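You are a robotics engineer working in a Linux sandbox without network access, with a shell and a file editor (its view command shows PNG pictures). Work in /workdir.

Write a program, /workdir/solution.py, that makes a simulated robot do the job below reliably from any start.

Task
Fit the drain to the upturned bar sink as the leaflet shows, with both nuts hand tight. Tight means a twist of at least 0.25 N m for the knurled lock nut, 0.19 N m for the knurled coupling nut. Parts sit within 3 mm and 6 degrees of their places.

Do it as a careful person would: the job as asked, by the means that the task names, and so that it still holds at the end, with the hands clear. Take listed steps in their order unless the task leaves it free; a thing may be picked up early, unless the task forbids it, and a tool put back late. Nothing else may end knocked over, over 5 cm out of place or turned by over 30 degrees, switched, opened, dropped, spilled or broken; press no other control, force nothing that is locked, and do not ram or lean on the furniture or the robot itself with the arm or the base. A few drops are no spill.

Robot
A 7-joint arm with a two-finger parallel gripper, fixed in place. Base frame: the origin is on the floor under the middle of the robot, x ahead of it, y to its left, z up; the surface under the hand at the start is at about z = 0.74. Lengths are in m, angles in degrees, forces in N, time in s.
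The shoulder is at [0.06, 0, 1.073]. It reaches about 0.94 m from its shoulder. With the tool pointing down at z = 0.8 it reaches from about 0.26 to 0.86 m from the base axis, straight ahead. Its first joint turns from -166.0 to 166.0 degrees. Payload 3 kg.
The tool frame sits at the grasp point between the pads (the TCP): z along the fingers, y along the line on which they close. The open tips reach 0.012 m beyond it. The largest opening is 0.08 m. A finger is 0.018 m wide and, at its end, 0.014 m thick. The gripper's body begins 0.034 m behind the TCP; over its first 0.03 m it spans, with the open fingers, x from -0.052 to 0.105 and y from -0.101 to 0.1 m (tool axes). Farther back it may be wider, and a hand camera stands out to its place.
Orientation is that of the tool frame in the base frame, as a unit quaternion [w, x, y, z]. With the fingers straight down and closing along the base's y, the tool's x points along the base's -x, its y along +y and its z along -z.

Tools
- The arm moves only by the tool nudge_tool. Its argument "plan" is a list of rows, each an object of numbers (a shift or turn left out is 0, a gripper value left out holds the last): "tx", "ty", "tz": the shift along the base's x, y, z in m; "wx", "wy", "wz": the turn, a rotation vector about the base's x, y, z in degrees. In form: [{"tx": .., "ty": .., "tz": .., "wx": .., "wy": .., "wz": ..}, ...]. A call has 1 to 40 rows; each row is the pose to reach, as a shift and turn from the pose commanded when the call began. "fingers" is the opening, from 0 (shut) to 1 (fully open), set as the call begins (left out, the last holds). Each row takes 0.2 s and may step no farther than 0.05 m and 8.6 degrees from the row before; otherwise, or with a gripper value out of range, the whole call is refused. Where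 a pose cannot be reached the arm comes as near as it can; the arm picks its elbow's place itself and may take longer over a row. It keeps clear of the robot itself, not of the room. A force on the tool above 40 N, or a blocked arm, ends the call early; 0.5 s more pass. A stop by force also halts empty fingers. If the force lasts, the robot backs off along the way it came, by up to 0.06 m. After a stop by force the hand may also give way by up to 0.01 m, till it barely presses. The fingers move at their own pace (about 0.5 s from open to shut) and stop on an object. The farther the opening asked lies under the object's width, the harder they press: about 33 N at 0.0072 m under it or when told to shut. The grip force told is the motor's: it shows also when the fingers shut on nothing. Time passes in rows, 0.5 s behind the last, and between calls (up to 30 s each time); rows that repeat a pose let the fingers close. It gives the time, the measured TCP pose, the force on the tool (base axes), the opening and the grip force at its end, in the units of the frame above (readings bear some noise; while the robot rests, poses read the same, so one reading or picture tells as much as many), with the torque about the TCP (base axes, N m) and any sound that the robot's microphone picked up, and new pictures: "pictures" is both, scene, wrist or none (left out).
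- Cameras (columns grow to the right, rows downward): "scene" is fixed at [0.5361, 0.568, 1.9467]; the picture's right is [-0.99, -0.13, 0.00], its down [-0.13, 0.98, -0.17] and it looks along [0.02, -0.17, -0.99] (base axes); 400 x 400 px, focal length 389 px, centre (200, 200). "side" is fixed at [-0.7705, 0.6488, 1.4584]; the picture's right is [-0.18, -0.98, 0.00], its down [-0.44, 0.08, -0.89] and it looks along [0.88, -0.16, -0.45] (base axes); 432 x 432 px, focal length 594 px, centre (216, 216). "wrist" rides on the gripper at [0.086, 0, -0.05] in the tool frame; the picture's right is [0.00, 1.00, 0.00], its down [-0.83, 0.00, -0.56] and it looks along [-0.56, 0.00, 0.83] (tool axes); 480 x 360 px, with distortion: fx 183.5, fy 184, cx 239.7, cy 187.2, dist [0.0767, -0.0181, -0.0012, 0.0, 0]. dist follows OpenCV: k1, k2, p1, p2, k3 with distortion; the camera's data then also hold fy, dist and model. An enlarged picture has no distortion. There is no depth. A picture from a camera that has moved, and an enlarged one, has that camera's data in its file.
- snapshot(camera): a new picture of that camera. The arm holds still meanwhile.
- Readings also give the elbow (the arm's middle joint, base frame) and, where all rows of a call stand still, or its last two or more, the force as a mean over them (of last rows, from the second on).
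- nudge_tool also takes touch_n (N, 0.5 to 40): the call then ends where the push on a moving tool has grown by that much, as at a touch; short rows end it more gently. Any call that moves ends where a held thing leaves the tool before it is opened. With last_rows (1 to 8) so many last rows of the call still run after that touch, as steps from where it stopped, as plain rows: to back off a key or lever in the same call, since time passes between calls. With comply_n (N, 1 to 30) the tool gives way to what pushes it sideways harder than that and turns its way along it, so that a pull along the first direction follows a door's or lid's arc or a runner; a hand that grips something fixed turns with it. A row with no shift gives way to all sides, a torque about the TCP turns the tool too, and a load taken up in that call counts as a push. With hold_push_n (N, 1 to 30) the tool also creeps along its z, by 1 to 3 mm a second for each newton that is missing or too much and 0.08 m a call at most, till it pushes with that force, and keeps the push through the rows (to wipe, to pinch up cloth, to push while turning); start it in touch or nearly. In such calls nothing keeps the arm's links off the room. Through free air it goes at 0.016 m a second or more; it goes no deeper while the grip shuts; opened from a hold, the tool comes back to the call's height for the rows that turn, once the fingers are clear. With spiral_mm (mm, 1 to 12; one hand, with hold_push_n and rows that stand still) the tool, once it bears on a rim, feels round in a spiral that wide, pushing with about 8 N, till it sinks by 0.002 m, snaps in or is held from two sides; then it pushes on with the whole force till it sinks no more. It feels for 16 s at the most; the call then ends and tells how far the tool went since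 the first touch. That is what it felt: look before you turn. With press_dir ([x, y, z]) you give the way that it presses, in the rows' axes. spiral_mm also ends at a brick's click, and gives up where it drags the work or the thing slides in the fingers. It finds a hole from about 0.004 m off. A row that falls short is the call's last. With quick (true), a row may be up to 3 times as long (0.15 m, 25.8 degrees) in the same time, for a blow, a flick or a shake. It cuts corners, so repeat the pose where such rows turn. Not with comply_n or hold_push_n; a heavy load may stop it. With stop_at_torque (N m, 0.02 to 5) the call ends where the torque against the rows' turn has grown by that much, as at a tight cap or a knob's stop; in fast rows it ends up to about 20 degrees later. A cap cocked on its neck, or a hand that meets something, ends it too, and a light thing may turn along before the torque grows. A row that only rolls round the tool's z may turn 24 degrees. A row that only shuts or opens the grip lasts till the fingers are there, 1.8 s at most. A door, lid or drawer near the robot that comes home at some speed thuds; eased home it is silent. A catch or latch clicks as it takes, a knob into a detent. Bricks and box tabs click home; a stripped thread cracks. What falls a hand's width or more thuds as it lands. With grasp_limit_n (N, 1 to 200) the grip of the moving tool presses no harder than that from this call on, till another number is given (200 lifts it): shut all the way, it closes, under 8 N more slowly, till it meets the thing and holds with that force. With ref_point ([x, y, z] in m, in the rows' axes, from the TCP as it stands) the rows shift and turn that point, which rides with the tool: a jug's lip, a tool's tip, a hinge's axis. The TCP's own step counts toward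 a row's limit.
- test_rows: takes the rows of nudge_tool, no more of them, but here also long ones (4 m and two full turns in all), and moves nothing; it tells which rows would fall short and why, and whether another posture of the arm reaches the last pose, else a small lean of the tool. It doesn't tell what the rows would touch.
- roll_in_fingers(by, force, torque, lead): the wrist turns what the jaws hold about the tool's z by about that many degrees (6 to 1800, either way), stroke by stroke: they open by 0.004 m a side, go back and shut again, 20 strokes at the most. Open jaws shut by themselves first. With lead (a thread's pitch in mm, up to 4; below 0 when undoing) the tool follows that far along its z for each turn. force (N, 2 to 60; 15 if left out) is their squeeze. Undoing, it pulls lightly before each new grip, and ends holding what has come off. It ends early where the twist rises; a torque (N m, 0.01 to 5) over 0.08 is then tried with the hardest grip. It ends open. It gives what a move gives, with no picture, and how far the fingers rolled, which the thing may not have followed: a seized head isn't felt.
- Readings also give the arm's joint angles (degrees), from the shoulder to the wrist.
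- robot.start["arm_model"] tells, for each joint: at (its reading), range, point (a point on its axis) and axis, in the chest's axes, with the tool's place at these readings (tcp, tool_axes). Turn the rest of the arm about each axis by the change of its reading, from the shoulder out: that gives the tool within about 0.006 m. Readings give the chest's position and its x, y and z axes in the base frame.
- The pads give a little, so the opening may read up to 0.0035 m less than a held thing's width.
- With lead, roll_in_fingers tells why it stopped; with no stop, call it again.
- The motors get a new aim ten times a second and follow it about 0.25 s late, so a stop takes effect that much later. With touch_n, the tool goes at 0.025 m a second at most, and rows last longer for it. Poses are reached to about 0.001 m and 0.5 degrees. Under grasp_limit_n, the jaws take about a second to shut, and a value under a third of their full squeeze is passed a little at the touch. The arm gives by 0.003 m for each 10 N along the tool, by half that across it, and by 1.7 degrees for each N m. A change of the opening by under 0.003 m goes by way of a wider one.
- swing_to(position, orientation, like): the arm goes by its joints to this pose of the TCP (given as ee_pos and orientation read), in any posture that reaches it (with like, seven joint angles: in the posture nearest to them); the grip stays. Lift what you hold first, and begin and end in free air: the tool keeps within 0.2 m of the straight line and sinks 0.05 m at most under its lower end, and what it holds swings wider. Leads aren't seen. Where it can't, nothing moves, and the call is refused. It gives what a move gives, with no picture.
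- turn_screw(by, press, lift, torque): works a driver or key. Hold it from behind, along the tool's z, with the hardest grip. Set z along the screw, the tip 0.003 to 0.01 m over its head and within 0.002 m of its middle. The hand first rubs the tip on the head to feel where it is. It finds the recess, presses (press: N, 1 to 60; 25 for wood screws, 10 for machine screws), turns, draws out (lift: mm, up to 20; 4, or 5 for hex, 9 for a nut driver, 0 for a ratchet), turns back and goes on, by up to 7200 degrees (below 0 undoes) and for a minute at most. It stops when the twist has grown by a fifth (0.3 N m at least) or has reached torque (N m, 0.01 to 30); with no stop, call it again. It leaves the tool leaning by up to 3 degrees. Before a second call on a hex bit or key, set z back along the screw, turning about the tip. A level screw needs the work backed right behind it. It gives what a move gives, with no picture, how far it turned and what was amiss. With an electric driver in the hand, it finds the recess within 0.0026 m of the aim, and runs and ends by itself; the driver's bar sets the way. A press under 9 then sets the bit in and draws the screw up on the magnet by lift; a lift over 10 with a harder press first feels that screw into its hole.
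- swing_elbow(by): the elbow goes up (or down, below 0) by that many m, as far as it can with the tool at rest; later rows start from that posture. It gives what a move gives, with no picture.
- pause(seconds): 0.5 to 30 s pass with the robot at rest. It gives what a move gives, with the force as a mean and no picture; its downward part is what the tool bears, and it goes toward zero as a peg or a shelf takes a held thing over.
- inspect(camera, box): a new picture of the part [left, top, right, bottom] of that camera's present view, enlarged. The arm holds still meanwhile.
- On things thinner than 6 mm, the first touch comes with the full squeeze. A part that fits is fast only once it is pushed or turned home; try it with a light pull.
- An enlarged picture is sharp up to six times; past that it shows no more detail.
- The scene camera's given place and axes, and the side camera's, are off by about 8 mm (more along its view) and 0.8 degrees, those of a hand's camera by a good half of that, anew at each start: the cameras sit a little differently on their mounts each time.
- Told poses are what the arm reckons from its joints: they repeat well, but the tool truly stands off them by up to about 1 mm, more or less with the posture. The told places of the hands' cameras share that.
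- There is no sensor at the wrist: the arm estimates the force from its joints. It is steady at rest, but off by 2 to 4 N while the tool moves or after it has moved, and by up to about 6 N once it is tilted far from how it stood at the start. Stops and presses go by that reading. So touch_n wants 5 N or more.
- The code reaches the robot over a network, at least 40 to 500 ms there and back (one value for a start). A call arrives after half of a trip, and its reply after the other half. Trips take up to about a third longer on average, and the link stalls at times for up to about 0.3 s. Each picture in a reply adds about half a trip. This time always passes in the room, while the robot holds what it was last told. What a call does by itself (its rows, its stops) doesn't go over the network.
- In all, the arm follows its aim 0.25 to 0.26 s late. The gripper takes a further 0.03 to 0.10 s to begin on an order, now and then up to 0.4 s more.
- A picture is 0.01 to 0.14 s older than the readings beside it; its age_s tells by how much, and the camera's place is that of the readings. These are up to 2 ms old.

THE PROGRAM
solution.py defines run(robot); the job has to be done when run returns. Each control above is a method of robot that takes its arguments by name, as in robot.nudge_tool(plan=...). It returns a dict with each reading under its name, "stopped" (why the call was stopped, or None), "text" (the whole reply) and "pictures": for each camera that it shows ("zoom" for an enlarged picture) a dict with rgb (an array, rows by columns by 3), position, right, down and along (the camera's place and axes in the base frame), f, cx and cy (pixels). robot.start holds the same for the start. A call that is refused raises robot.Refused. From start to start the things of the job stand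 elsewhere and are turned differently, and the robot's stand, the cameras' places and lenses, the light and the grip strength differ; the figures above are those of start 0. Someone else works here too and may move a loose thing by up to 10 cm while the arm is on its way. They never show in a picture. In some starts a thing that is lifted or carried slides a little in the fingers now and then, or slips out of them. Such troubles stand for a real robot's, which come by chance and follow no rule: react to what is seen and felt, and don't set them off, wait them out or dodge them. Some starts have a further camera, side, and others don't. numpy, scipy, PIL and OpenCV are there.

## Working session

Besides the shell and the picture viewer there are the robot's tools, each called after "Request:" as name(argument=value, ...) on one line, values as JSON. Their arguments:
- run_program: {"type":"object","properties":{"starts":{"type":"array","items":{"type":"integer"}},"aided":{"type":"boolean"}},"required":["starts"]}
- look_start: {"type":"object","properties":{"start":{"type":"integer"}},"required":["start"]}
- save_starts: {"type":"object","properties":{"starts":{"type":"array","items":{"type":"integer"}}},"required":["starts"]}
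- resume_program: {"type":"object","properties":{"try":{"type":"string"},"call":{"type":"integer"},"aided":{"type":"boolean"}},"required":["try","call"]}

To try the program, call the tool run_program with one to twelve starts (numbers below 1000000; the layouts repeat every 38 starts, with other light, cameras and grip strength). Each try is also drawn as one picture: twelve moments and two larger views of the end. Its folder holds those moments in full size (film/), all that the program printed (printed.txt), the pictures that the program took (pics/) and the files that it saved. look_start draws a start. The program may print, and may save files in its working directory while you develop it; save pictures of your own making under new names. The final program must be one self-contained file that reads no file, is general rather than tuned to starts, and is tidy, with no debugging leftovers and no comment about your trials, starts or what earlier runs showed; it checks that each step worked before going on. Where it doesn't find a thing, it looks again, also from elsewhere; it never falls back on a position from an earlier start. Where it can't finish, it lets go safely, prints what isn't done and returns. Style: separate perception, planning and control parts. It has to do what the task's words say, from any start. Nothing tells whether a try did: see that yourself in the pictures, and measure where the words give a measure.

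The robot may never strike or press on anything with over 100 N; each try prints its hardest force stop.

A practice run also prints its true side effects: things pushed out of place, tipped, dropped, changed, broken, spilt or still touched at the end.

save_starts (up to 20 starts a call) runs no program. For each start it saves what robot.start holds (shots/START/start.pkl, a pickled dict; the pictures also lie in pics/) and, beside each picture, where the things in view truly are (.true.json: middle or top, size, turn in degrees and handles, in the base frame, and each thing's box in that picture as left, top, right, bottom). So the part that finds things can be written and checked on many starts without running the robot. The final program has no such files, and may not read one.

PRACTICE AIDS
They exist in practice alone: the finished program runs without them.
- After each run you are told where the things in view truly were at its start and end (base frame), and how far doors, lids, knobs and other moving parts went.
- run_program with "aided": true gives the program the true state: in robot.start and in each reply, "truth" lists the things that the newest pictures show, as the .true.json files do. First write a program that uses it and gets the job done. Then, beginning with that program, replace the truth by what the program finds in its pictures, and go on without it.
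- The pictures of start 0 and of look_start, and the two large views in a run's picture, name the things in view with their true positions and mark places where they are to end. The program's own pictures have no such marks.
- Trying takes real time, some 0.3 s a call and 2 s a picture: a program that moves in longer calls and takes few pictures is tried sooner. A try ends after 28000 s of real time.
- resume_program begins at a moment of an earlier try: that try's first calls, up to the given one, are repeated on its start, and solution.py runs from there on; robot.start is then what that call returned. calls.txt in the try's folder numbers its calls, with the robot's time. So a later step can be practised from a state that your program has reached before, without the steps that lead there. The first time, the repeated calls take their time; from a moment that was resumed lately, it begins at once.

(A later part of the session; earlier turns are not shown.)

```bash
cd /workdir && sed -n 10,70p src/b_percept.py; cat src/c_plan.py
```

```text
    mount: how the camera truly stands off its told place, in its own axes.
    screens: (shape, pose) pairs of things that may stand in the way.
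    """

    def __init__(self, picture, mount=None, screens=()):
        self.rgb = np.ascontiguousarray(picture["rgb"])
        u, _, vt = np.linalg.svd(np.array([picture["right"], picture["down"], picture["along"]], float).T)
        self.told = Pose(np.array(picture["position"], float), u @ vt)
        self.camera = self.told if mount is None else self.told @ mount
        self.focal = np.array([picture["f"], picture.get("fy", picture["f"])], float)
        self.centre = np.array([picture["cx"], picture["cy"]], float) - 0.5
        self.dist = np.array(picture.get("dist", np.zeros(5)), float)
        self.size = np.array(self.rgb.shape[1::-1])
        self.screens = list(screens)
        self.tone = cv2.GaussianBlur(np.sqrt(self.rgb.astype(np.float32) + 12) * 20, (0, 0), 0.8)
        self._edges, self._fields = None, {}

    def seen_from(self, camera, screens):
        """The same lens at another place, to tell what it would show."""
        view = copy.copy(self)
        view.camera, view.screens = camera, list(screens)
        return view

    def project(self, points, camera=None):
        q = (camera or self.camera).to_local(points)
        xy = q[..., :2] / np.maximum(q[..., 2:], 1e-3)
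        if self.dist.any():
            k1, k2, p1, p2, _ = self.dist
            x, y = xy[..., 0], xy[..., 1]
            r2 = np.minimum(x * x + y * y, 3.5)
            gain = 1 + k1 * r2 + k2 * r2 * r2
            xy = np.stack([x * gain + 2 * p1 * x * y + p2 * (r2 + 2 * x * x),
                           y * gain + 2 * p2 * x * y + p1 * (r2 + 2 * y * y)], axis=-1)
        return xy * self.focal + self.centre

    def scale(self, point):
        """Pixels to the metre at that point."""
        return self.focal[0] / max(self.camera.to_local(point)[2], 0.02)

    def shows(self, points, margin=3):
        """Which points are in the picture with nothing known before them."""
        xy = self.project(points)
        seen = ((xy > margin) & (xy < self.size - 1 - margin)).all(axis=-1)
        for shape, pose in self.screens:
            seen &= ~shape.hides(pose.to_local(points), pose.to_local(self.camera.p))
        return seen

    def holds(self, part, pose):
        """Whether most of the part is in view."""
        return self.shows(pose.to_world(part.frame())).mean() > 0.7

    def edges(self):
        if self._edges is None:
            self._edges = find_edges(self.tone)
        return self._edges

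    def field(self, blur):
        if blur not in self._fields:
            self._fields[blur] = spread_edges(self.edges()[0], blur)
        return self._fields[blur]
# ======================================================================================
# Planning
# ======================================================================================

def hand_axes(yaw, lean=0.0):
    """The tool's axes with the hand camera facing yaw and the fingers leaning forward that way."""
    return turn(yaw * UP) @ turn([0, -lean, 0]) @ np.diag([-1.0, 1.0, -1.0])


class Kinematics:
    """The arm's joints, from the model that the robot gives of itself."""
    MARGIN = 4.0

    def __init__(self, start):
        model, chest = start["arm_model"], np.array(start["chest position"])
        self.at = np.array(model["at"], float)
        self.low, self.high = np.array(model["range"], float).T + [[self.MARGIN], [-self.MARGIN]]
        self.points = np.array(model["point"]) + chest
        self.axes = unit(model["axis"])
        self.tool = Pose(np.array(model["tcp"]) + chest, Rotation.from_matrix(np.array(model["tool_axes"]).T).as_matrix())
        self.shoulder = self.points[1]

    def forward(self, joints):
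        """The tool's pose, and a point on each joint's axis with that axis."""
        rotations = turn(self.axes * (joints - self.at)[:, None])
        link, points, axes = upright(np.zeros(3)), [], []
        for point, axis, rotation in zip(self.points, self.axes, rotations):
            points.append(link.to_world(point))
            axes.append(link.R @ axis)
            link = link @ Pose(point - rotation @ point, rotation)
        return link @ self.tool, np.array(points), np.array(axes)

    def solve(self, pose, like):
        """Joint angles near like that reach the pose with the elbow up, or None."""
        joints = np.array(like, float)
        low = np.maximum(self.low, [-360, -360, -360, 31, -360, -360, -360])
        for count in range(60):
            tool, points, axes = self.forward(joints)
            error = np.r_[pose.p - tool.p, 0.3 * np.radians(rotvec_of(pose.R @ tool.R.T))]
            if np.linalg.norm(error) < 0.3 * MM and count > 4:
                return joints
            jacobian = np.vstack([np.cross(axes, tool.p - points).T, 0.3 * axes.T])
            jacobian[:, (joints <= low) | (joints >= self.high)] *= 0.2
            inverse = jacobian.T @ np.linalg.inv(jacobian @ jacobian.T + 2e-4 * np.eye(6))
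            ease = np.zeros(7)
            ease[2] = -0.5 * np.radians(joints[2]) * (count < 12)
            step = np.degrees(inverse @ error + ease - inverse @ (jacobian @ ease))
            joints = np.clip(joints + step * min(1, 20 / (np.abs(step).max() + 1e-9)), low, self.high)
        return None

    def posture(self, pose):
        """The plain posture for a pose: elbow up, forearm toward the wrist. None if out of reach."""
        wrist = pose.p - 0.21 * pose.axis
        first = azimuth(wrist - self.shoulder)
        yaw = azimuth(np.cross(pose.R[:, 1], UP))
        last = wrap(first - yaw + 45) - 45
        return self.solve(pose, [first, 25, 0, 100, 0, 55, np.clip(last, self.low[6], self.high[6])])


class Scene:
    """What stands where. The bench's frame is the sink's first, with y away from the robot."""
    BOARD = np.array([[-440, -180], [440, 160]]) * MM
    TABLE = np.array([[-800, -225], [455, 500]]) * MM
    TILE = 0.06

    def __init__(self, sink):
        self.sink = sink
        self.bench = sink if sink.R[:, 1] @ sink.p > 0 else sink.turned(turn(180 * UP), sink.p)
        self.board_z = sink.p[2] - SINK.HEIGHT
        self.over_parts = self.board_z + TAILPIECE.height + 0.015
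        self.loose = {}
        self.fitted = {}
        self.rails = []

    def on_axis(self, part, foot):
        """The pose of a part on the spud's axis with its foot that high over the mouth."""
        return upright(self.sink.p + (foot + part.height / 2) * UP)

    def foot(self, part, pose):
        """How high over the spud's mouth the middle of the part's foot is."""
        return pose.p[2] - part.height / 2 - self.sink.p[2]

    def note_fitted(self, part, pose):
        self.fitted[part] = self.sink.inverse() @ pose

    def note(self, sighting):
        """Takes a sighting of a loose part in place of those that it contradicts."""
        part, place = sighting.shape, sighting.pose.p
        self.loose = {shape: old for shape, old in self.loose.items() if not clash(old, sighting)}
        self.loose[part] = sighting
        raised = abs(place[2] - part.height / 2 - self.board_z - RAILS_HEIGHT) < 3.5 * MM
        if part in THIN_RINGS and raised and tilt(part, sighting.pose) < 5:
            self.rails = [pose for pose in self.rails if apart(pose.p, place) > 0.03]
            self.rails.append(Pose(flat(place) + self.board_z * UP, self.bench.R))

    def things(self, but=()):
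        everything = [(part, seen.pose) for part, seen in self.loose.items()] + [(RAILS, pose) for pose in self.rails]
        everything += [(part, self.sink @ pose) for part, pose in self.fitted.items()]
        return [(shape, pose) for shape, pose in everything if shape not in but]

    def within(self, points, bounds, margin=0.0):
        q = self.bench.to_local(points)[..., :2]
        return ((q > bounds[0] + margin) & (q < bounds[1] - margin)).all(axis=-1)

    def screens(self, *but):
        """What may hide other things from a camera."""
        return [(SINK, self.sink)] + [(s, p) for s, p in self.things(but) if s is TAILPIECE or s in self.fitted]

    def ground(self, points):
        """The height of the surface under the points."""
        out = np.abs(self.sink.to_local(points)[..., :2]).max(axis=-1)
        z = np.where(self.within(points, self.BOARD), self.board_z, self.board_z - SINK.BOARD_THICKNESS)
        z = np.where(out < 141 * MM, self.board_z + 2 * MM, z)
        return np.where(out < 100 * MM, self.sink.p[2] - SINK.SPUD_HEIGHT, z)

    def floor(self, middle, half):
        """Points spread over the bench round the sink, within half of the middle."""
        points = self.sink.to_world(lattice((0.7, 0.4, 0), self.TILE))
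        out = np.abs(self.sink.to_local(points)[:, :2]).max(axis=1)
        points = points[(out > 0.15) & self.within(points, self.TABLE, -self.TILE / 2)]
        points = points[np.abs((points - middle) @ self.bench.R)[:, :2].max(axis=1) < half + self.TILE / 2]
        return np.c_[points[:, :2], self.ground(points)]

    def chart(self, middle, half, earlier_sink):
        """A fine grid on the ground round the middle, and where its points lay when the sink had the earlier pose."""
        steps = np.arange(-half, half, 1.5 * MM)
        points = middle + np.stack(np.meshgrid(steps, steps, [0]), axis=-1)[:, :, 0] @ self.bench.R.T
        points[..., 2] = self.ground(points)
        on_sink = points[..., 2:] > self.board_z + MM
        return points, np.where(on_sink, earlier_sink.to_world(self.sink.to_local(points)), points)

    def room(self, points, but=()):
        """The least distance of the points from all that stands up from the ground."""
        q, b = self.sink.to_local(points), self.bench.to_local(points)
        over_top, off_axis = q[:, 2] + SINK.SPUD_HEIGHT, np.hypot(q[:, 0], q[:, 1])
        corner = np.abs(q[:, :2]) - (0.079 - 0.11 * np.minimum(over_top, 0))[:, None]
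        height = points[:, 2] - self.board_z
        bowl = np.where(over_top < -2 * MM, outside(*corner.T) - 0.025, np.inf)
        spud = np.minimum(outside(off_axis - 0.019, q[:, 2]), outside(off_axis - 0.023, q[:, 2] + 0.024))
        leaflet = outside(0.9 * (0.19 + 0.45 * height - b[:, 1]), -0.03 - b[:, 0], height - 0.3)
        tray = outside(b[:, 0] + 0.5, height - 0.07)
        others = [shape.distance(pose.to_local(points)) for shape, pose in self.things(but)]
        return float(np.min([bowl, spud, leaflet, tray] + others))

    def headroom(self, points):
        return float((points[:, 2] - self.ground(points)).min())


BODY_POINTS = np.vstack([block.surface(7 * MM) for block in BODY_BLOCKS[:-1]] + [BODY_BLOCKS[-1].surface(15 * MM)])


@functools.lru_cache(maxsize=64)
def finger_points(gap):
    return np.vstack([block.surface(4 * MM) for block in finger_blocks(gap)])


def hand_points(gap):
    return np.vstack([BODY_POINTS, finger_points(gap)])


def tip_depth(lean):
    """How far under the grasp point the fingertips reach when the hand leans."""
    return TIP * np.cos(np.radians(lean)) + 9.5 * MM * abs(np.sin(np.radians(lean)))


@dataclass
class Grasp:
    pose: Pose
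    width: float
    opening: float
    hover: Pose


class Planner:
    """Chooses the hand's poses and the ways between them."""
    WRIST_REACH = 0.712
    SPINS = np.arange(-105, 196, 15)
    LEANS = (0, 8, -8, 15, -15, 22, -22, 30, -30, -38, -46, -54, -62)

    def __init__(self, kinematics, scene):
        self.kinematics, self.scene = kinematics, scene
        self.shoulder = kinematics.shoulder

    def bearing(self, point):
        return azimuth(point - self.shoulder)

    def polar(self, pose):
        """A hand's pose as its radius, bearing, height, spin from that bearing, and tip."""
        level = pose.R @ hand_axes(0).T
        yaw = np.degrees(2 * np.arctan2(*Rotation.from_matrix(level).as_quat()[2:]))
        bearing = self.bearing(pose.p)
        return np.r_[apart(pose.p, self.shoulder), bearing, pose.p[2], wrap(yaw - bearing - 45) + 45,
                     rotvec_of(turn(-yaw * UP) @ level)[:2]]

    def from_polar(self, polar):
        radius, bearing, z, spin, *tip = polar
        return Pose(flat(self.shoulder) + radius * heading(bearing) + z * UP,
                    turn((bearing + spin) * UP) @ turn([*tip, 0]) @ hand_axes(0))

    def spin(self, pose):
        return self.polar(pose)[3]

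    def wrist(self, pose):
        """About where the middle of the wrist is."""
        flange = pose.p - 0.207 * pose.axis
        out = flange - self.shoulder
        return flange - 0.088 * unit(out - (out @ pose.axis) * pose.axis)

    def overreach(self, pose):
        """How much farther from the shoulder the wrist would have to be than it easily goes."""
        return max(0.0, np.linalg.norm(self.wrist(pose) - self.shoulder) - self.WRIST_REACH)

    def within_reach(self, pose):
        """The pose, drawn in toward the robot as far as the arm's reach asks."""
        for _ in range(4):
            pose = pose.shifted(-self.overreach(pose) * heading(self.bearing(pose.p)))
        return pose

    def reaches(self, pose):
        """Whether the arm gets there with its links clear of the scene."""
        joints = self.kinematics.posture(pose) if self.overreach(pose) < 0.012 else None
        if joints is None:
            return False
        points = self.kinematics.forward(joints)[1]
        return self.clears_links(np.vstack([np.linspace(points[3], points[5], 8), pose.p - 0.207 * pose.axis]))

    def clears_links(self, middles):
        """Whether there is room for the arm's thick links round these points."""
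        over_bowl = SINK.BOWL.distance(self.scene.sink.to_local(middles)).min()
        return min(self.scene.room(middles), self.scene.headroom(middles), over_bowl) > 0.07

    def clearance(self, poses, points, but=()):
        return min(min(self.scene.room(q, but), self.scene.headroom(q)) for q in (p.to_world(points) for p in poses))

    def between(self, start, goal):
        a, b = self.polar(start), self.polar(goal)
        change = np.abs(b - a)
        length = np.linalg.norm([change[0], np.radians(change[1]) * max(a[0], b[0]), change[2]])
        turned = np.linalg.norm([b[1] + b[3] - a[1] - a[3], *change[4:]])
        count = int(max(length / 0.03, turned / 7)) + 1
        return [self.from_polar(a + (b - a) * k / count) for k in range(1, count)] + [goal]

    def route(self, start, goal, points):
        """Poses from start to goal that keep the points (tool frame) clear: up, round and down."""
        least = min(self.clearance([start, goal], points), 4 * MM) - MM
        near = apart(start.p, goal.p) < 0.03 and np.linalg.norm(rotvec_of(goal.R @ start.R.T)) < 20
        if near and self.clearance(self.between(start, goal), points) > least:
            return self.between(start, goal)
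        for z in np.arange(min(start.p[2], goal.p[2]), 1.3, 0.015):
            a, b = (self.within_reach(p.shifted((z - p.p[2]) * UP)) if z > p.p[2] else p for p in (start, goal))
            across = [a] + [self.within_reach(pose) for pose in self.between(a, b)[:-1]] + [b]
            lowest = min(pose.to_world(points)[:, 2].min() for pose in across)
            if (lowest > self.scene.over_parts and self.clearance(across, points) > 0.018
                    and self.clears_links(np.array([self.wrist(pose) for pose in across]))):
                up, down = self.between(start, a), self.between(b, goal)
                if self.clearance(up + down, points) > least:
                    return up + across[1:] + down
        raise NoWay("there is no clear way")

    def lookout(self, start, target, height, merit):
        """A pose that high over the target for the hand camera. merit tells how good a pose's view is (0 to 1)."""
        options, points = [], hand_points(FULL_GAP)
        for spin in (0, 45, -45, 90, -90, 135, 180):
            yaw = self.bearing(target) + spin
            pose = Pose(target + height * UP + (0.064 - 0.45 * height) * heading(yaw), hand_axes(yaw))
            while self.clearance([self.within_reach(pose)], points) < 0.025:
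                pose = pose.shifted(0.01 * UP)
            pose = self.within_reach(pose)
            cost = (5 * (1 - merit(pose)) + np.linalg.norm(pose.p - target) / height
                    + abs(spin) / 400 + abs(spin - self.spin(start)) / 600)
            options.append((cost, pose))
        return self.first_reached(options, lambda pose: [pose], "there is no place to look from")

    def first_reached(self, options, poses_of, trouble):
        for _, option in sorted(options, key=lambda option: option[0]):
            if all(self.reaches(pose) for pose in poses_of(option)):
                return option
        raise NoWay(trouble)

    def grasps_from_above(self, part, pose):
        """Ways to take a part by its upper end, each with its cost. The soft gasket is taken by its wall.

        A thin ring that lies flat on the ground is only caught by the whole edge of the fingertips, so with no lean.
        """
        handling = HANDLING[part]
        axis = np.sign(pose.axis[2]) * pose.axis if abs(pose.axis[2]) < np.cos(np.radians(5)) else UP
        wall = part.radius - handling.width / 2
        grips = [(0, -wall, 6 * MM), (0, wall, 6 * MM)] if part is GASKET else [(0, 0, 14 * MM), (0.7, 0, 7 * MM)]
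        grounded = part in THIN_RINGS and pose.p[2] - part.height / 2 - self.scene.ground(pose.p) < 3 * MM
        for spin, lean, (cost, aside, play) in itertools.product(self.SPINS, [0] if grounded else self.LEANS, grips):
            R = turn_onto(UP, axis) @ hand_axes(self.bearing(pose.p) + spin, lean)
            hand = Pose(pose.p + (handling.toe + tip_depth(lean) - part.height / 2) * axis + aside * R[:, 1], R)
            hover = hand.shifted((part.height - handling.toe + 0.022) * axis)
            yield cost + abs(lean) / 10, Grasp(hand, handling.width, handling.width + play, hover)

    def grasps_across(self, part, pose):
        """Ways to take a part that lies on its side, each with its cost."""
        width = HANDLING[part].width if part is TAILPIECE else 2 * part.radius
        hold = pose.to_world(max(0.0, part.height / 2 - 0.022) * UP)
        ground = pose.p[2] - part.depth(pose.axis)
        for yaw, lean, play in itertools.product(azimuth(pose.axis) + np.array([0, 180, 12, -12, 168, 192]),
                                                 self.LEANS, (16 * MM, 8 * MM)):
            hand = Pose(flat(hold) + max(hold[2], ground + tip_depth(lean) + 1.5 * MM) * UP, hand_axes(yaw, lean))
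            cost = abs(lean) / 30 + 10 * abs(pose.axis @ hand.R[:, 1]) + (16 * MM - play) / 0.008
            yield cost, Grasp(hand, width, width + play, hand.shifted((part.radius + 0.03) * UP))

    def tilt_left(self, part, pose, hand):
        """The least tilt that the hand, holding the part like that, can give it close over the board."""
        leans = np.radians(np.arange(-79, 41) if part is TAILPIECE else np.arange(-58, 31))
        x, _, z = pose.axis @ hand.R
        upward = -x * np.sin(leans) - z * np.cos(leans)
        return np.degrees(np.arccos(min(1.0, (np.abs(upward) if part in WIDE_RINGS else upward).max())))

    def grasp(self, start, part, pose, shunned=()):
        """The best way to take the part. shunned: hand poses that have not worked."""
        on_its_side, options = 40 < tilt(part, pose) < 140, []
        for cost, grasp in (self.grasps_across if on_its_side else self.grasps_from_above)(part, pose):
            hand, spin = grasp.pose, self.spin(grasp.pose)
            body_room = self.clearance([hand], BODY_POINTS) if self.overreach(hand) < 0.012 else 0
            blocks = sum(abs(hand.R[:, 1] @ other.R[:, 1]) > 0.9 and apart(hand.p, other.p) < 0.06 for other in shunned)
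            if body_room < 4 * MM or blocks > 2:
                continue
            fingers = hand.to_world(finger_points(grasp.opening))
            buried = max(0.0, -self.scene.headroom(fingers))
            room = self.scene.room(fingers + buried * UP, (part, RAILS) if part is GASKET else (part,))
            cost += (abs(spin - 30) / 150 + abs(spin - self.spin(start)) / 300 + self.overreach(hand) / 0.003
                     + 3 * max(0, 1 - room / 0.007) + 4 * max(0, 1 - body_room / 0.022) + 4 * blocks + buried / 0.002)
            if has_toppled(part, pose):
                cost += max(0.0, self.tilt_left(part, pose, hand) - 8) / 2.5
            if room > 0.5 * MM and buried < 9 * MM:
                options.append((cost, grasp))
        return self.first_reached(options, lambda grasp: [grasp.pose, grasp.hover], "there is no way to take it")

    def drawing_in(self, part, pose):
        """The open hand's way to put one finger into a ring that it cannot take, and slide it to a better place."""
        bearing, options = self.bearing(pose.p), []
        for spin, lean, side in itertools.product(self.SPINS, self.LEANS, (-1, 1)):
            R = hand_axes(bearing + spin, lean)
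            tip = flat(pose.p) - 8 * MM * heading(bearing) + (self.scene.ground(pose.p) + MM + tip_depth(lean)) * UP
            hand = Pose(tip - flat(R @ [0, side * (FULL_GAP / 2 + 7 * MM), TIP]), R)
            for swing in range(-90, 91, 30) if self.overreach(hand) < 5 * MM else ():
                slide = [-length * heading(bearing + swing) for length in (0, 0.02, 0.04, 0.06)]
                ring = np.vstack([pose.to_world(part.frame()) + shift for shift in slide[1:]])
                if self.scene.room(ring, (part,)) < 4 * MM or np.ptp(self.scene.ground(ring)) > MM:
                    continue
                way = [hand.shifted(0.035 * UP)] + [hand.shifted(shift) for shift in slide]
                room = min(self.clearance(way[1:], BODY_POINTS),
                           *(self.scene.room(step.to_world(finger_points(FULL_GAP)), (part,)) for step in way[1:]))
                if room > 5 * MM:
                    options.append((4 * max(0, 1 - room / 0.022) + self.overreach(hand) / 0.003 + abs(swing) / 60, way))
        return self.first_reached(options, list, "there is no way to take it or to draw it nearer")

    def setting_up(self, start, part, held, gap):
        """The hand's pose that sets a toppled part on a free spot of the board, as upright as the hand can lean."""
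        stands = []
        for lean in range(-79, 41, 2):
            hand = Pose(np.zeros(3), hand_axes(0, lean))
            rest = part.depth((hand @ held).axis) - (hand @ held).p[2]
            height = max(rest, MM - hand.to_world(finger_points(gap))[:, 2].min(),
                         6 * MM - hand.to_world(BODY_POINTS)[:, 2].min())
            if height < rest + 5 * MM:
                stands.append((tilt(part, hand @ held), lean, height))
        if not stands:
            raise NoWay("it cannot be set up from this hold")
        _, lean, height = min(stands)
        options, points = [], hand_points(gap + 0.012)
        for spot in self.scene.floor(start.p, 0.8):
            if self.scene.within(spot, Scene.BOARD, 0.05) and self.scene.room(spot[None] + 0.02 * UP) > 0.06:
                for swing in (0, -30, 30, -60, -90):
                    hand = Pose(spot + height * UP, hand_axes(self.bearing(spot) + (165 if lean < 0 else 15) + swing, lean))
                    room = self.scene.room(hand.to_world(points))
                    if room > 0.02 and apart(spot, self.shoulder) < 0.76:
                        options.append((apart(spot, start.p) / 0.15 + abs(swing) / 60 + max(0, 2 - room / 0.03), hand))
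        return self.first_reached(options, lambda hand: [hand], "there is no free spot to set it up")

    def presenting(self, part, held, axes, target):
        """The hand's pose, with about those axes, that has the held part upright at the target."""
        axes = turn_onto(top_side(part, Pose(target, axes) @ held), UP) @ axes
        return Pose(target - axes @ held.p, axes)

    def lowest_foot(self, part, held, axes, gap):
        """How far down the axis the hand can take the part's foot."""
        handling, fingers = HANDLING[part], finger_points(gap)
        for foot in np.arange(handling.seat - 1.5 * MM, handling.entry + 0.015, MM):
            hand = self.presenting(part, held, axes, self.scene.on_axis(part, foot).p)
            if self.clearance([hand], fingers) > 0.5 * MM and self.clearance([hand], BODY_POINTS) > 3 * MM:
                return foot
        return np.inf

    def placing(self, start, part, held, gap):
        """The hand's axes for setting the held part on the spud."""
        handling, options = HANDLING[part], []
        level = self.presenting(part, held, start.R, self.scene.sink.p)
        for spin in self.SPINS:
            axes = turn((spin - self.spin(level)) * UP) @ level.R
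            foot = self.lowest_foot(part, held, axes, gap)
            if np.isfinite(foot):
                poses = [self.presenting(part, held, axes, self.scene.on_axis(part, z).p)
                         for z in (foot, handling.entry + 0.045)]
                options.append((foot / 0.003 + abs(spin - 20) / 100 + abs(spin - self.spin(start)) / 150, poses))
        return self.first_reached(options, list, "there is no way to set it on")[0].R

    def on_nut(self, part, middle, turned, back=0.0):
        """The hand on a nut that it has turned by that angle, or drawn back from there.

        The lock nut is taken from above. Over the coupling nut stands the tailpiece, so there the hand lies nearly level.
        """
        middle, yaw = middle - PITCH * turned / 360 * UP, self.bearing(middle) - turned
        if part is LOCK_NUT:
            return Pose(middle + (7.5 * MM + back) * UP, hand_axes(yaw + 105))
        return Pose(middle - (3 * MM + back) * heading(yaw - 25) + 3 * MM * UP, hand_axes(yaw + 155, -79))

    def stroke(self, part, middle):
        """The first and last angle of the longest stroke on the nut that the arm can make."""
        for length in range(LONGEST_STROKE[part], 45, -10):
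            for first in (0, 10, -10, 20, 30):
                if all(self.reaches(self.on_nut(part, middle, first + share * length)) for share in (0, 0.5, 1)):
                    return first, first + length
        raise NoWay("the hand cannot get round it")

    def pressing(self, part, pose, gap):
        """The hand's way to push the high side of a ring that hangs on the spud outward and down, with one finger."""
        mouth, high = self.scene.sink.p, -unit(flat(top_side(part, pose)))
        bearing = self.bearing(mouth)
        axes = hand_axes(bearing + wrap(2 * (azimuth(high) + 90 - bearing - 20)) / 2 + 20)
        caught = SINK.SHOULDER + part.height
        stations = [(20.3 * MM, 8 * MM), (20.3 * MM, caught), (24.2 * MM, caught - 4.5 * MM),
                    (24.2 * MM, max(HANDLING[part].seat + part.height, -0.042))]
        return [Pose(mouth + (radius - gap / 2) * high + (tips + TIP) * UP, axes) for radius, tips in stations]
```

```bash
cd /workdir && cat src/d_control.py; sed -n 1,300p src/e_job.py
```

```text
# ======================================================================================
# Control
# ======================================================================================

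class Arm:
    """Moves the hand and keeps the last readings."""
    ROW_TIME = 0.2
    MOST_ROWS = 36

    def __init__(self, robot):
        self.robot = robot
        self.kinematics = Kinematics(robot.start)
        self.read(robot.start)
        self.aim = self.pose

    def read(self, reply):
        w, x, y, z = reply["orientation"]
        self.pose = Pose(np.array(reply["ee_pos"], float), Rotation.from_quat([x, y, z, w]).as_matrix())
        self.joints = np.array(reply["joint angles"], float)
        self.gap, self.twist = reply["finger_gap"], reply["moment"][2]
        self.stopped, self.text = reply["stopped"], reply.get("text", "")

    def call(self, tool, **arguments):
        try:
            self.read(getattr(self.robot, tool)(**arguments))
        except self.robot.Refused as refusal:
            raise Failure(f"the robot refused: {refusal}") from None
        if "left the tool" in self.text:
            self.aim = self.pose
            raise Slip("it slipped out of the fingers")

    def nudge(self, poses, **options):
        """Runs one row to each pose. Returns whether the last was reached."""
        names = ("tx", "ty", "tz", "wx", "wy", "wz")
        rows = [np.r_[pose.p - self.aim.p, rotvec_of(pose.R @ self.aim.R.T)] for pose in poses]
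        self.call("nudge_tool", plan=[dict(zip(names, map(float, row))) for row in rows], **options)
        reached = not self.stopped and "out of reach" not in self.text
        self.aim = poses[-1] if reached else self.pose
        return reached

    def follow(self, waypoints, speed=0.2, spin=40.0, rest=0, **options):
        """Goes through the poses in straight lines. Returns whether nothing stopped it."""
        path, last = [], self.aim
        for goal in waypoints:
            shift, rotvec = goal.p - last.p, rotvec_of(goal.R @ last.R.T)
            count = int(np.ceil(max(np.linalg.norm(shift) / speed, np.linalg.norm(rotvec) / spin, 1e-6) / self.ROW_TIME))
            path += [Pose(last.p + shift * k / count, turn(rotvec * k / count) @ last.R) for k in range(1, count + 1)]
            last = goal
        while path:
            rows = []
            while path and len(rows) < self.MOST_ROWS and np.linalg.norm(rotvec_of(path[0].R @ self.aim.R.T)) < 150:
                rows.append(path.pop(0))
            if not self.nudge(rows + rows[-1:] * (0 if path else rest), **options):
                return False
        return True

    def shift(self, by, speed=0.05, rest=0, **options):
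        return self.follow([self.aim.shifted(by)], speed, rest=rest, **options)

    def resync(self, share=1.0):
        """In free air: takes the measured pose for the commanded one."""
        self.aim = Pose(self.aim.p + share * (self.pose.p - self.aim.p),
                        turn(share * rotvec_of(self.pose.R @ self.aim.R.T)) @ self.aim.R)

    def make_up_miss(self):
        """In free air: goes the rest of the way, where a stop has left the commanded pose in doubt."""
        goal = self.aim
        if np.linalg.norm(goal.p - self.pose.p) > 1.6 * MM or np.linalg.norm(rotvec_of(goal.R @ self.pose.R.T)) > 1.2:
            self.hold_still(2)
            self.resync()
            self.follow([goal], 0.05, rest=2)

    def settle(self, pose, within=0.3 * MM):
        """Goes exactly to a pose close by. The arm ignores tiny steps, so each try comes in from above."""
        for _ in range(3):
            self.follow([pose.shifted(2 * MM * UP), pose], 0.05, rest=1)
            miss = apart(self.pose.p, pose.p)
            self.resync(0.6)
            if miss < within:
                break

    def raise_elbow(self):
        """In free air: brings back an elbow that has wandered sideways."""
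        if abs(self.joints[2]) > 22:
            self.call("swing_elbow", by=0.2)
            self.resync()

    def hold_still(self, rows=3, **options):
        return self.nudge([self.aim] * rows, **options)

    def mean_twist(self, count):
        """The torque about the upright, as the mean of that many readings at rest."""
        readings = []
        for _ in range(count):
            self.hold_still(1)
            readings.append(self.twist)
        return float(np.mean(readings))

    def open(self, gap=FULL_GAP):
        self.hold_still(3, fingers=float(np.clip(gap / FULL_GAP, 0, 1)))

    def grip(self, force):
        self.hold_still(8, fingers=0.0, grasp_limit_n=float(force))


class Eye:
    """The cameras."""

    def __init__(self, robot, arm):
        self.robot, self.arm = robot, arm
        self.lens = View(self.picture("wrist"))
        self.told_on_tool = arm.pose.inverse() @ self.lens.told
        self.mount = upright(np.zeros(3))

    def picture(self, camera):
        return self.robot.snapshot(camera=camera)["pictures"][camera]

    def hand_screens(self, hand):
        return [(block, hand) for block in finger_blocks(self.arm.gap) + [PALM]]

    def preview(self, hand, screens=()):
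        """The hand camera as it would stand with the hand at that pose."""
        return self.lens.seen_from(hand @ self.told_on_tool @ self.mount, self.hand_screens(hand) + list(screens))

    def overviews(self):
        """Whole pictures of the fixed camera and of the hand's."""
        return View(self.picture("scene")), View(self.picture("wrist"), self.mount, self.hand_screens(self.arm.pose))

    def close_up(self, points, screens=()):
        """An enlarged picture of the hand camera round the points."""
        xy = self.preview(self.arm.pose).project(np.array(points)).clip(0, self.lens.size)
        middle, half = (xy.max(axis=0) + xy.min(axis=0)) / 2, (xy.max(axis=0) - xy.min(axis=0)) / 2
        half = self.lens.size / 2 * np.clip((half / (self.lens.size / 2)).max(), 1 / 6, 1)
        middle = np.clip(middle, half, self.lens.size - half)
        box = [int(v) for v in np.r_[middle - half, middle + half]]
        picture = self.robot.inspect(camera="wrist", box=box)["pictures"]["zoom"]
        return View(picture, self.mount, self.hand_screens(self.arm.pose) + list(screens))


# ======================================================================================
# The job
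# ======================================================================================

@dataclass
class Record:
    """A picture of a square of the bench, with the poses that the hand and the sink then had."""
    HALF = 0.25
    square: np.ndarray
    view: View
    hand: Pose
    sink: Pose


class Fitter:
    """Takes the steps of the leaflet, and checks each before the next."""
    TRIES = 12

    def __init__(self, robot):
        self.arm = Arm(robot)
        self.eye = Eye(robot, self.arm)
        self.scene = self.planner = None
        self.part = self.held = self.taken_at = None
        self.astray = False
        self.blocked, self.records = [], []

    # ---- getting about ----

    def go(self, goal):
        """Takes the hand to the goal. Down among the parts it goes slowly, and stops at a touch."""
        points = hand_points(self.arm.gap)
        if self.held is not None:
            points = np.vstack([points, self.held.to_world(self.part.frame())])
        route = self.planner.route(self.arm.aim, goal, points)
        free = len(route)
        while free and route[free - 1].to_world(points)[:, 2].min() < self.scene.over_parts - 0.01:
            free -= 1
        if not (self.arm.follow(route[:free], 0.2 if self.held is None else 0.16, rest=2)
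                and self.arm.follow(route[free:], 0.025, rest=2, touch_n=10)):
            self.blocked.append(goal)
            raise Failure("the arm was stopped on its way")
        self.arm.make_up_miss()

    def look_from(self, hand):
        self.go(hand)
        self.arm.raise_elbow()
        if self.arm.gap < FULL_GAP - 2 * MM:
            self.arm.open()

    def look_at(self, part, poses, reach, fit=examine):
        frame = np.vstack([pose.to_world(part.frame(4 * MM + max(reach))) for pose in poses])
        return fit(self.eye.close_up(frame, self.scene.screens(part)), part, poses, reach)

    # ---- the sink ----

    def glimpse_sink(self):
        """The best sighting of the sink in whole pictures from where the hand is."""
        places = lattice((0.9, 0.9, 0), 0.12) + (TABLE_Z + SINK.BOARD_THICKNESS + SINK.HEIGHT) * UP
        places = places[np.abs(np.hypot(places[:, 0], places[:, 1]) - 0.6) < 0.32]
        return max((spot_sink(view, places[view.shows(places, 10)], 0.12) for view in self.eye.overviews()),
                   key=lambda sighting: sighting.score)

    def find_sink(self):
        """Looks for the sink from high up, from one place after another. Returns its pose."""
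        planner = self.planner or Planner(self.arm.kinematics, None)
        first = planner.bearing(self.arm.pose.p)
        for swing in (None, 0, -35, 35, -70, 70):
            if swing is not None:
                self.fly(planner, planner.from_polar([0.45, np.clip(first + swing, -120, 120), 1.15, 0, 0, 0]))
            glimpse = self.glimpse_sink()
            if glimpse.score < 0.35:
                continue
            guess = glimpse.pose
            self.fly(planner, planner.within_reach(Pose(guess.p + 0.2 * UP, hand_axes(planner.bearing(guess.p)))))
            seen = spot_sink(self.eye.close_up(guess.to_world(SINK.frame(0.12))), [guess.p], 0.08)
            if seen.score > 0.4:
                return seen.pose
        raise Failure("the sink is not to be seen")

    def fly(self, planner, goal):
        """Goes to a pose that lies above everything on the table."""
        start = planner.within_reach(self.arm.aim.shifted(max(0.0, 1.08 - self.arm.aim.p[2]) * UP))
        if not self.arm.follow([start] + planner.between(start, goal), rest=2):
            raise Failure("the arm was stopped on its way")
        self.arm.raise_elbow()

    def measure_sink(self):
        """Finds the sink and learns from it how the hand camera sits on its mount."""
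        for _ in range(3):
            guess = self.find_sink()
            self.scene = Scene(guess)
            self.planner = Planner(self.arm.kinematics, self.scene)
            views = []
            for spin, lean, ahead, up in ((0, 0, 0.04, 0.1), (0, 28, -0.03, 0.08), (80, 0, 0, 0.05),
                                          (80, -20, 0.06, 0.08), (-70, 0, 0, 0.05), (0, 0, 0, 0.05)):
                yaw = self.planner.bearing(guess.p) + spin
                self.go(self.planner.within_reach(Pose(guess.p + up * UP + ahead * heading(yaw), hand_axes(yaw, lean))))
                views.append(self.eye.close_up(guess.to_world(SINK.frame(0.065))))
            mount, sink, misfit = calibrate(views, guess)
            if misfit < 0.8 and min(fit_score(view, SINK, sink) for view in views) > 0.25:
                self.eye.mount = mount
                self.scene = self.planner.scene = Scene(sink)
                return
        raise Failure("the sink could not be measured")

    def check_sink(self):
        """Measures the sink anew from close by. If it has gone, finds it again and returns False."""
        screens = self.scene.screens()[1:] + ([(self.part, self.arm.pose @ self.held)] if self.held is not None else [])
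        sink = self.scene.sink
        view = self.eye.close_up(sink.to_world(SINK.frame(0.06)), screens)
        seen = examine_sink(view, [sink.turned(turn(a * UP), sink.p) for a in (-4, -2, 0, 2, 4)], 6 * MM)
        self.scene.sink = seen.pose if seen.score > 0.25 else self.find_sink()
        return seen.score > 0.25

    # ---- finding parts ----

    def look_over(self, middle, half, height, unlike=None):
        """Takes the hand camera that high over a square of the bench, if asked at right angles to a view.

        Returns points on the square, and points on and over it.
        """
        middle, screens = flat(middle) + self.scene.ground(middle) * UP, self.scene.screens()
        square = middle + lattice((half, half, 0), half / 2) @ self.scene.bench.R.T
        space = np.vstack([square, middle + 0.8 * (square - middle) + min(half, TAILPIECE.height) * UP])

        def merit(hand):
            view = self.eye.preview(hand, screens)
            swing = azimuth(view.camera.p - middle) - azimuth(unlike.camera.p - middle) if unlike else 90
            return view.shows(space).mean() * min(1.0, 1.3 * abs(np.sin(np.radians(swing))))

        self.look_from(self.planner.lookout(self.arm.aim, middle, height, merit))
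        return square, space

    def confirm(self, guess, reach):
        """Takes a close look at a part that seems to be there."""
        part, pose = guess.shape, guess.pose
        poses = [pose]
        if part is not TAILPIECE and not has_toppled(part, pose):
            poses += leaning(Pose(pose.p, turn_onto(top_side(part, pose), UP) @ pose.R), [15])
        return self.look_at(part, poses, reach, examine_both_ways if self.astray and part is self.part else examine)

    def scan(self, middle, half, height):
        """Looks over a square of the bench and notes the parts that stand in it."""
        scene, screens = self.scene, self.scene.screens(TAILPIECE)
        square, space = self.look_over(middle, half, height)
        near, wide = self.eye.close_up(square, screens), self.eye.close_up(space, screens)
        known = [seen for part, seen in scene.loose.items() if wide.holds(part, seen.pose)]
        guesses = [Sighting(seen.shape, seen.pose, 1.0) for seen in known]
        floor = scene.floor(middle, half)
        for part in [part for part in PARTS if part not in scene.fitted] + [HOLDER]:
            view = wide if part is TAILPIECE else near
            guesses += spot_part(view, part, floor[view.shows(floor, -20)], Scene.TILE, scene.ground)
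        found = []
        for guess in sorted(guesses, key=lambda guess: -guess.score):
            if guess.score > LEAST_SCORE and not any(clash(guess, seen) and seen.score > SURE_SCORE for seen in found):
                found.append(self.confirm(guess, (6 * MM, 6 * MM, 4 * MM)))
        for seen in known:
            del scene.loose[seen.shape]
        for seen in sorted(found, key=lambda seen: seen.score):
            if seen.score > FAIR_SCORE and seen.score > min(SURE_SCORE, scene.loose.get(seen.shape, seen).score - 0.01):
                scene.note(seen)

    def survey(self, part):
        """Looks the bench over on both sides of the sink, and then before and behind it, till the part shows."""
        sides = sorted(self.scene.bench.to_world([(-0.3, 0, 0), (0.3, 0, 0)]), key=lambda p: apart(p, self.arm.pose.p))
        for middle in sides + list(self.scene.bench.to_world([(0, -0.17, 0), (0, 0.17, 0)])):
            with contextlib.suppress(NoWay):
                self.scan(middle, 0.2, 0.3)
            if part in self.scene.loose and self.scene.loose[part].score > SURE_SCORE:
                return

    def record(self):
        """Keeps pictures of the whole bench, to tell later where something has fallen."""
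        for middle in self.scene.bench.to_world([(0.3, -0.03, 0), (0, 0, 0), (-0.3, -0.03, 0)]):
            with contextlib.suppress(NoWay):
                height = 0.3 + (self.scene.board_z - self.scene.ground(middle)) / 2
                square, _ = self.look_over(middle, Record.HALF, height)
                square[:, 2] = self.scene.board_z
                self.records.append(Record(square, self.eye.close_up(square), self.arm.aim, self.scene.sink))

    def new_places(self):
        """Yields the places that now show most of what the kept pictures do not, apart from the spud."""
        top = TAILPIECE.height if TAILPIECE in self.scene.fitted else 0.01
        screens = [(block, self.scene.sink) for block in (SINK.BOWL, Block([-0.03, -0.03, -0.047], [0.03, 0.03, top]))]
        peaks, places = [], []
        for record in self.records:
            self.look_from(record.hand)
            points, was = self.scene.chart(record.square.mean(axis=0), Record.HALF, record.sink)
            peaks += novelties(record.view, self.eye.close_up(record.square, screens), was, points)
        for _, point in sorted(peaks, key=lambda peak: -peak[0]):
            if self.scene.within(point, Scene.TABLE) and all(apart(point, place) > 0.03 for place in places):
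                places.append(point)
        yield from places[:8]

    def study_at(self, part, place):
        """Looks at a place from two sides for a part that may lie in any way."""
        views = []
        for _ in range(2):
            _, space = self.look_over(place, 0.06 + part.height / 4, 0.16, *views)
            views.append(self.eye.close_up(space, self.scene.screens(part)))
        return study(views, part, flat(place) + self.scene.ground(place) * UP)

    def find_fallen(self, part):
        """Looks for the part where it was last, and then where the bench has changed."""
        last = self.scene.loose.pop(part, None)
        best = Sighting(part, None, LEAST_SCORE)
        for place in itertools.chain([last.pose.p] if last else [], self.new_places()):
            with contextlib.suppress(NoWay):
                best = max(best, self.study_at(part, place), key=lambda sighting: sighting.score)
            if best.score > FAIR_SCORE:
                break
        if best.pose:
            self.scan(best.pose.p, 0.13, 0.19)
            self.scene.note(best)

    def find_standing(self, part):
        """Looks for the part among those that are laid out, and then from closer by."""
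        for _ in range(2):
            if part not in self.scene.loose:
                self.survey(part)
            if part not in self.scene.loose:
                return
            place = self.scene.loose[part].pose.p
            self.scan(place, 0.13, 0.19)
            if part in self.scene.loose and apart(self.scene.loose[part].pose.p, place) < 0.06:
                return

    def locate(self, part):
        """Makes sure where the part lies and what lies round it."""
        for find in (self.find_standing, self.find_fallen)[::-1 if self.astray else 1]:
            find(part)
            if part in self.scene.loose:
                return
            self.astray = True

    # ---- taking parts ----

    def approach(self, part):
        """Brings the open fingers over the part and measures it from there. Returns the grasp."""
        seen = self.scene.loose[part]
        grasp = self.planner.grasp(self.arm.aim, part, seen.pose, self.blocked)
        for _ in range(4):
            self.go(grasp.hover)
            seen = self.confirm(seen, (9 * MM, 9 * MM, 6 * MM))
            if seen.score < 0.33:
                del self.scene.loose[part]
                raise Failure("it is not where it seemed to be")
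            self.scene.note(seen)
            grasp = self.planner.grasp(self.arm.aim, part, seen.pose, self.blocked)
            if (np.linalg.norm(grasp.hover.p - self.arm.aim.p) < 5 * MM
                    and np.linalg.norm(rotvec_of(grasp.hover.R @ self.arm.aim.R.T)) < 8):
                break
        self.go(grasp.hover)
        return grasp

    def pick(self, part):
        handling = HANDLING[part]
        grasp = self.approach(part)
        self.arm.open(grasp.opening)
        self.arm.follow([grasp.pose], 0.012 if part in THIN_RINGS else 0.025, rest=1, touch_n=6)
        if self.arm.pose.p[2] - grasp.pose.p[2] > 2.5 * MM - min(handling.toe, 0):
            self.blocked.append(grasp.pose)
            raise Failure("the fingers met something on the way down")
        self.arm.grip(handling.force)
        if not 0.6 * grasp.width < self.arm.gap < grasp.width + 4 * MM:
            self.arm.open(grasp.opening)
            self.blocked.append(grasp.pose)
            raise Failure("the fingers did not close on it")
        self.held, self.taken_at = self.arm.pose.inverse() @ self.scene.loose.pop(part).pose, self.arm.pose
        if has_toppled(part, self.arm.pose @ self.held):
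            self.held = self.held.turned(turn_onto(self.held.axis, self.held.axis * [1, 0, 1]), np.zeros(3))
        if not self.arm.follow([grasp.hover], 0.025, touch_n=15):
            raise Failure("it does not come up")

    def draw_in(self, part):
        """Slides a ring that lies out of reach, or too near other things, along the board with one finger."""
        for _ in range(2):
            over, inside, *slide = self.planner.drawing_in(part, self.scene.loose[part].pose)
            self.look_from(over)
            seen = self.confirm(self.scene.loose[part], (9 * MM, 9 * MM, 4 * MM))
            if seen.score > FAIR_SCORE:
                self.scene.note(seen)
        self.arm.follow([inside], 0.025, touch_n=6)
        self.arm.follow([step.shifted((self.arm.aim.p[2] - inside.p[2]) * UP) for step in slide], 0.025, touch_n=10)
        self.scene.loose[part].pose.p += flat(self.arm.pose.p - inside.p)
        self.arm.shift(0.04 * UP, touch_n=20)

    def check_hold(self):
        """Measures how the part sits in the fingers."""
        hand, part = self.arm.pose, self.part
        if self.arm.gap < 0.5 * HANDLING[part].width:
            raise Slip("it is no longer in the fingers")
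        pose = hand @ self.held
        for swings, cocks, reach in (((0, -8, 8), [], 4 * MM), (range(-40, 41, 10), [14], 12 * MM)):
            poses = [pose.turned(turn(a * hand.R[:, 1]), pose.p) for a in swings] + leaning(pose, cocks)[1:]
            seen = self.look_at(part, poses, [reach] * 3)
            if seen.fit > 0.42:
                break
        if seen.fit < 0.25:
            raise Failure("it cannot be made out in the fingers")
```

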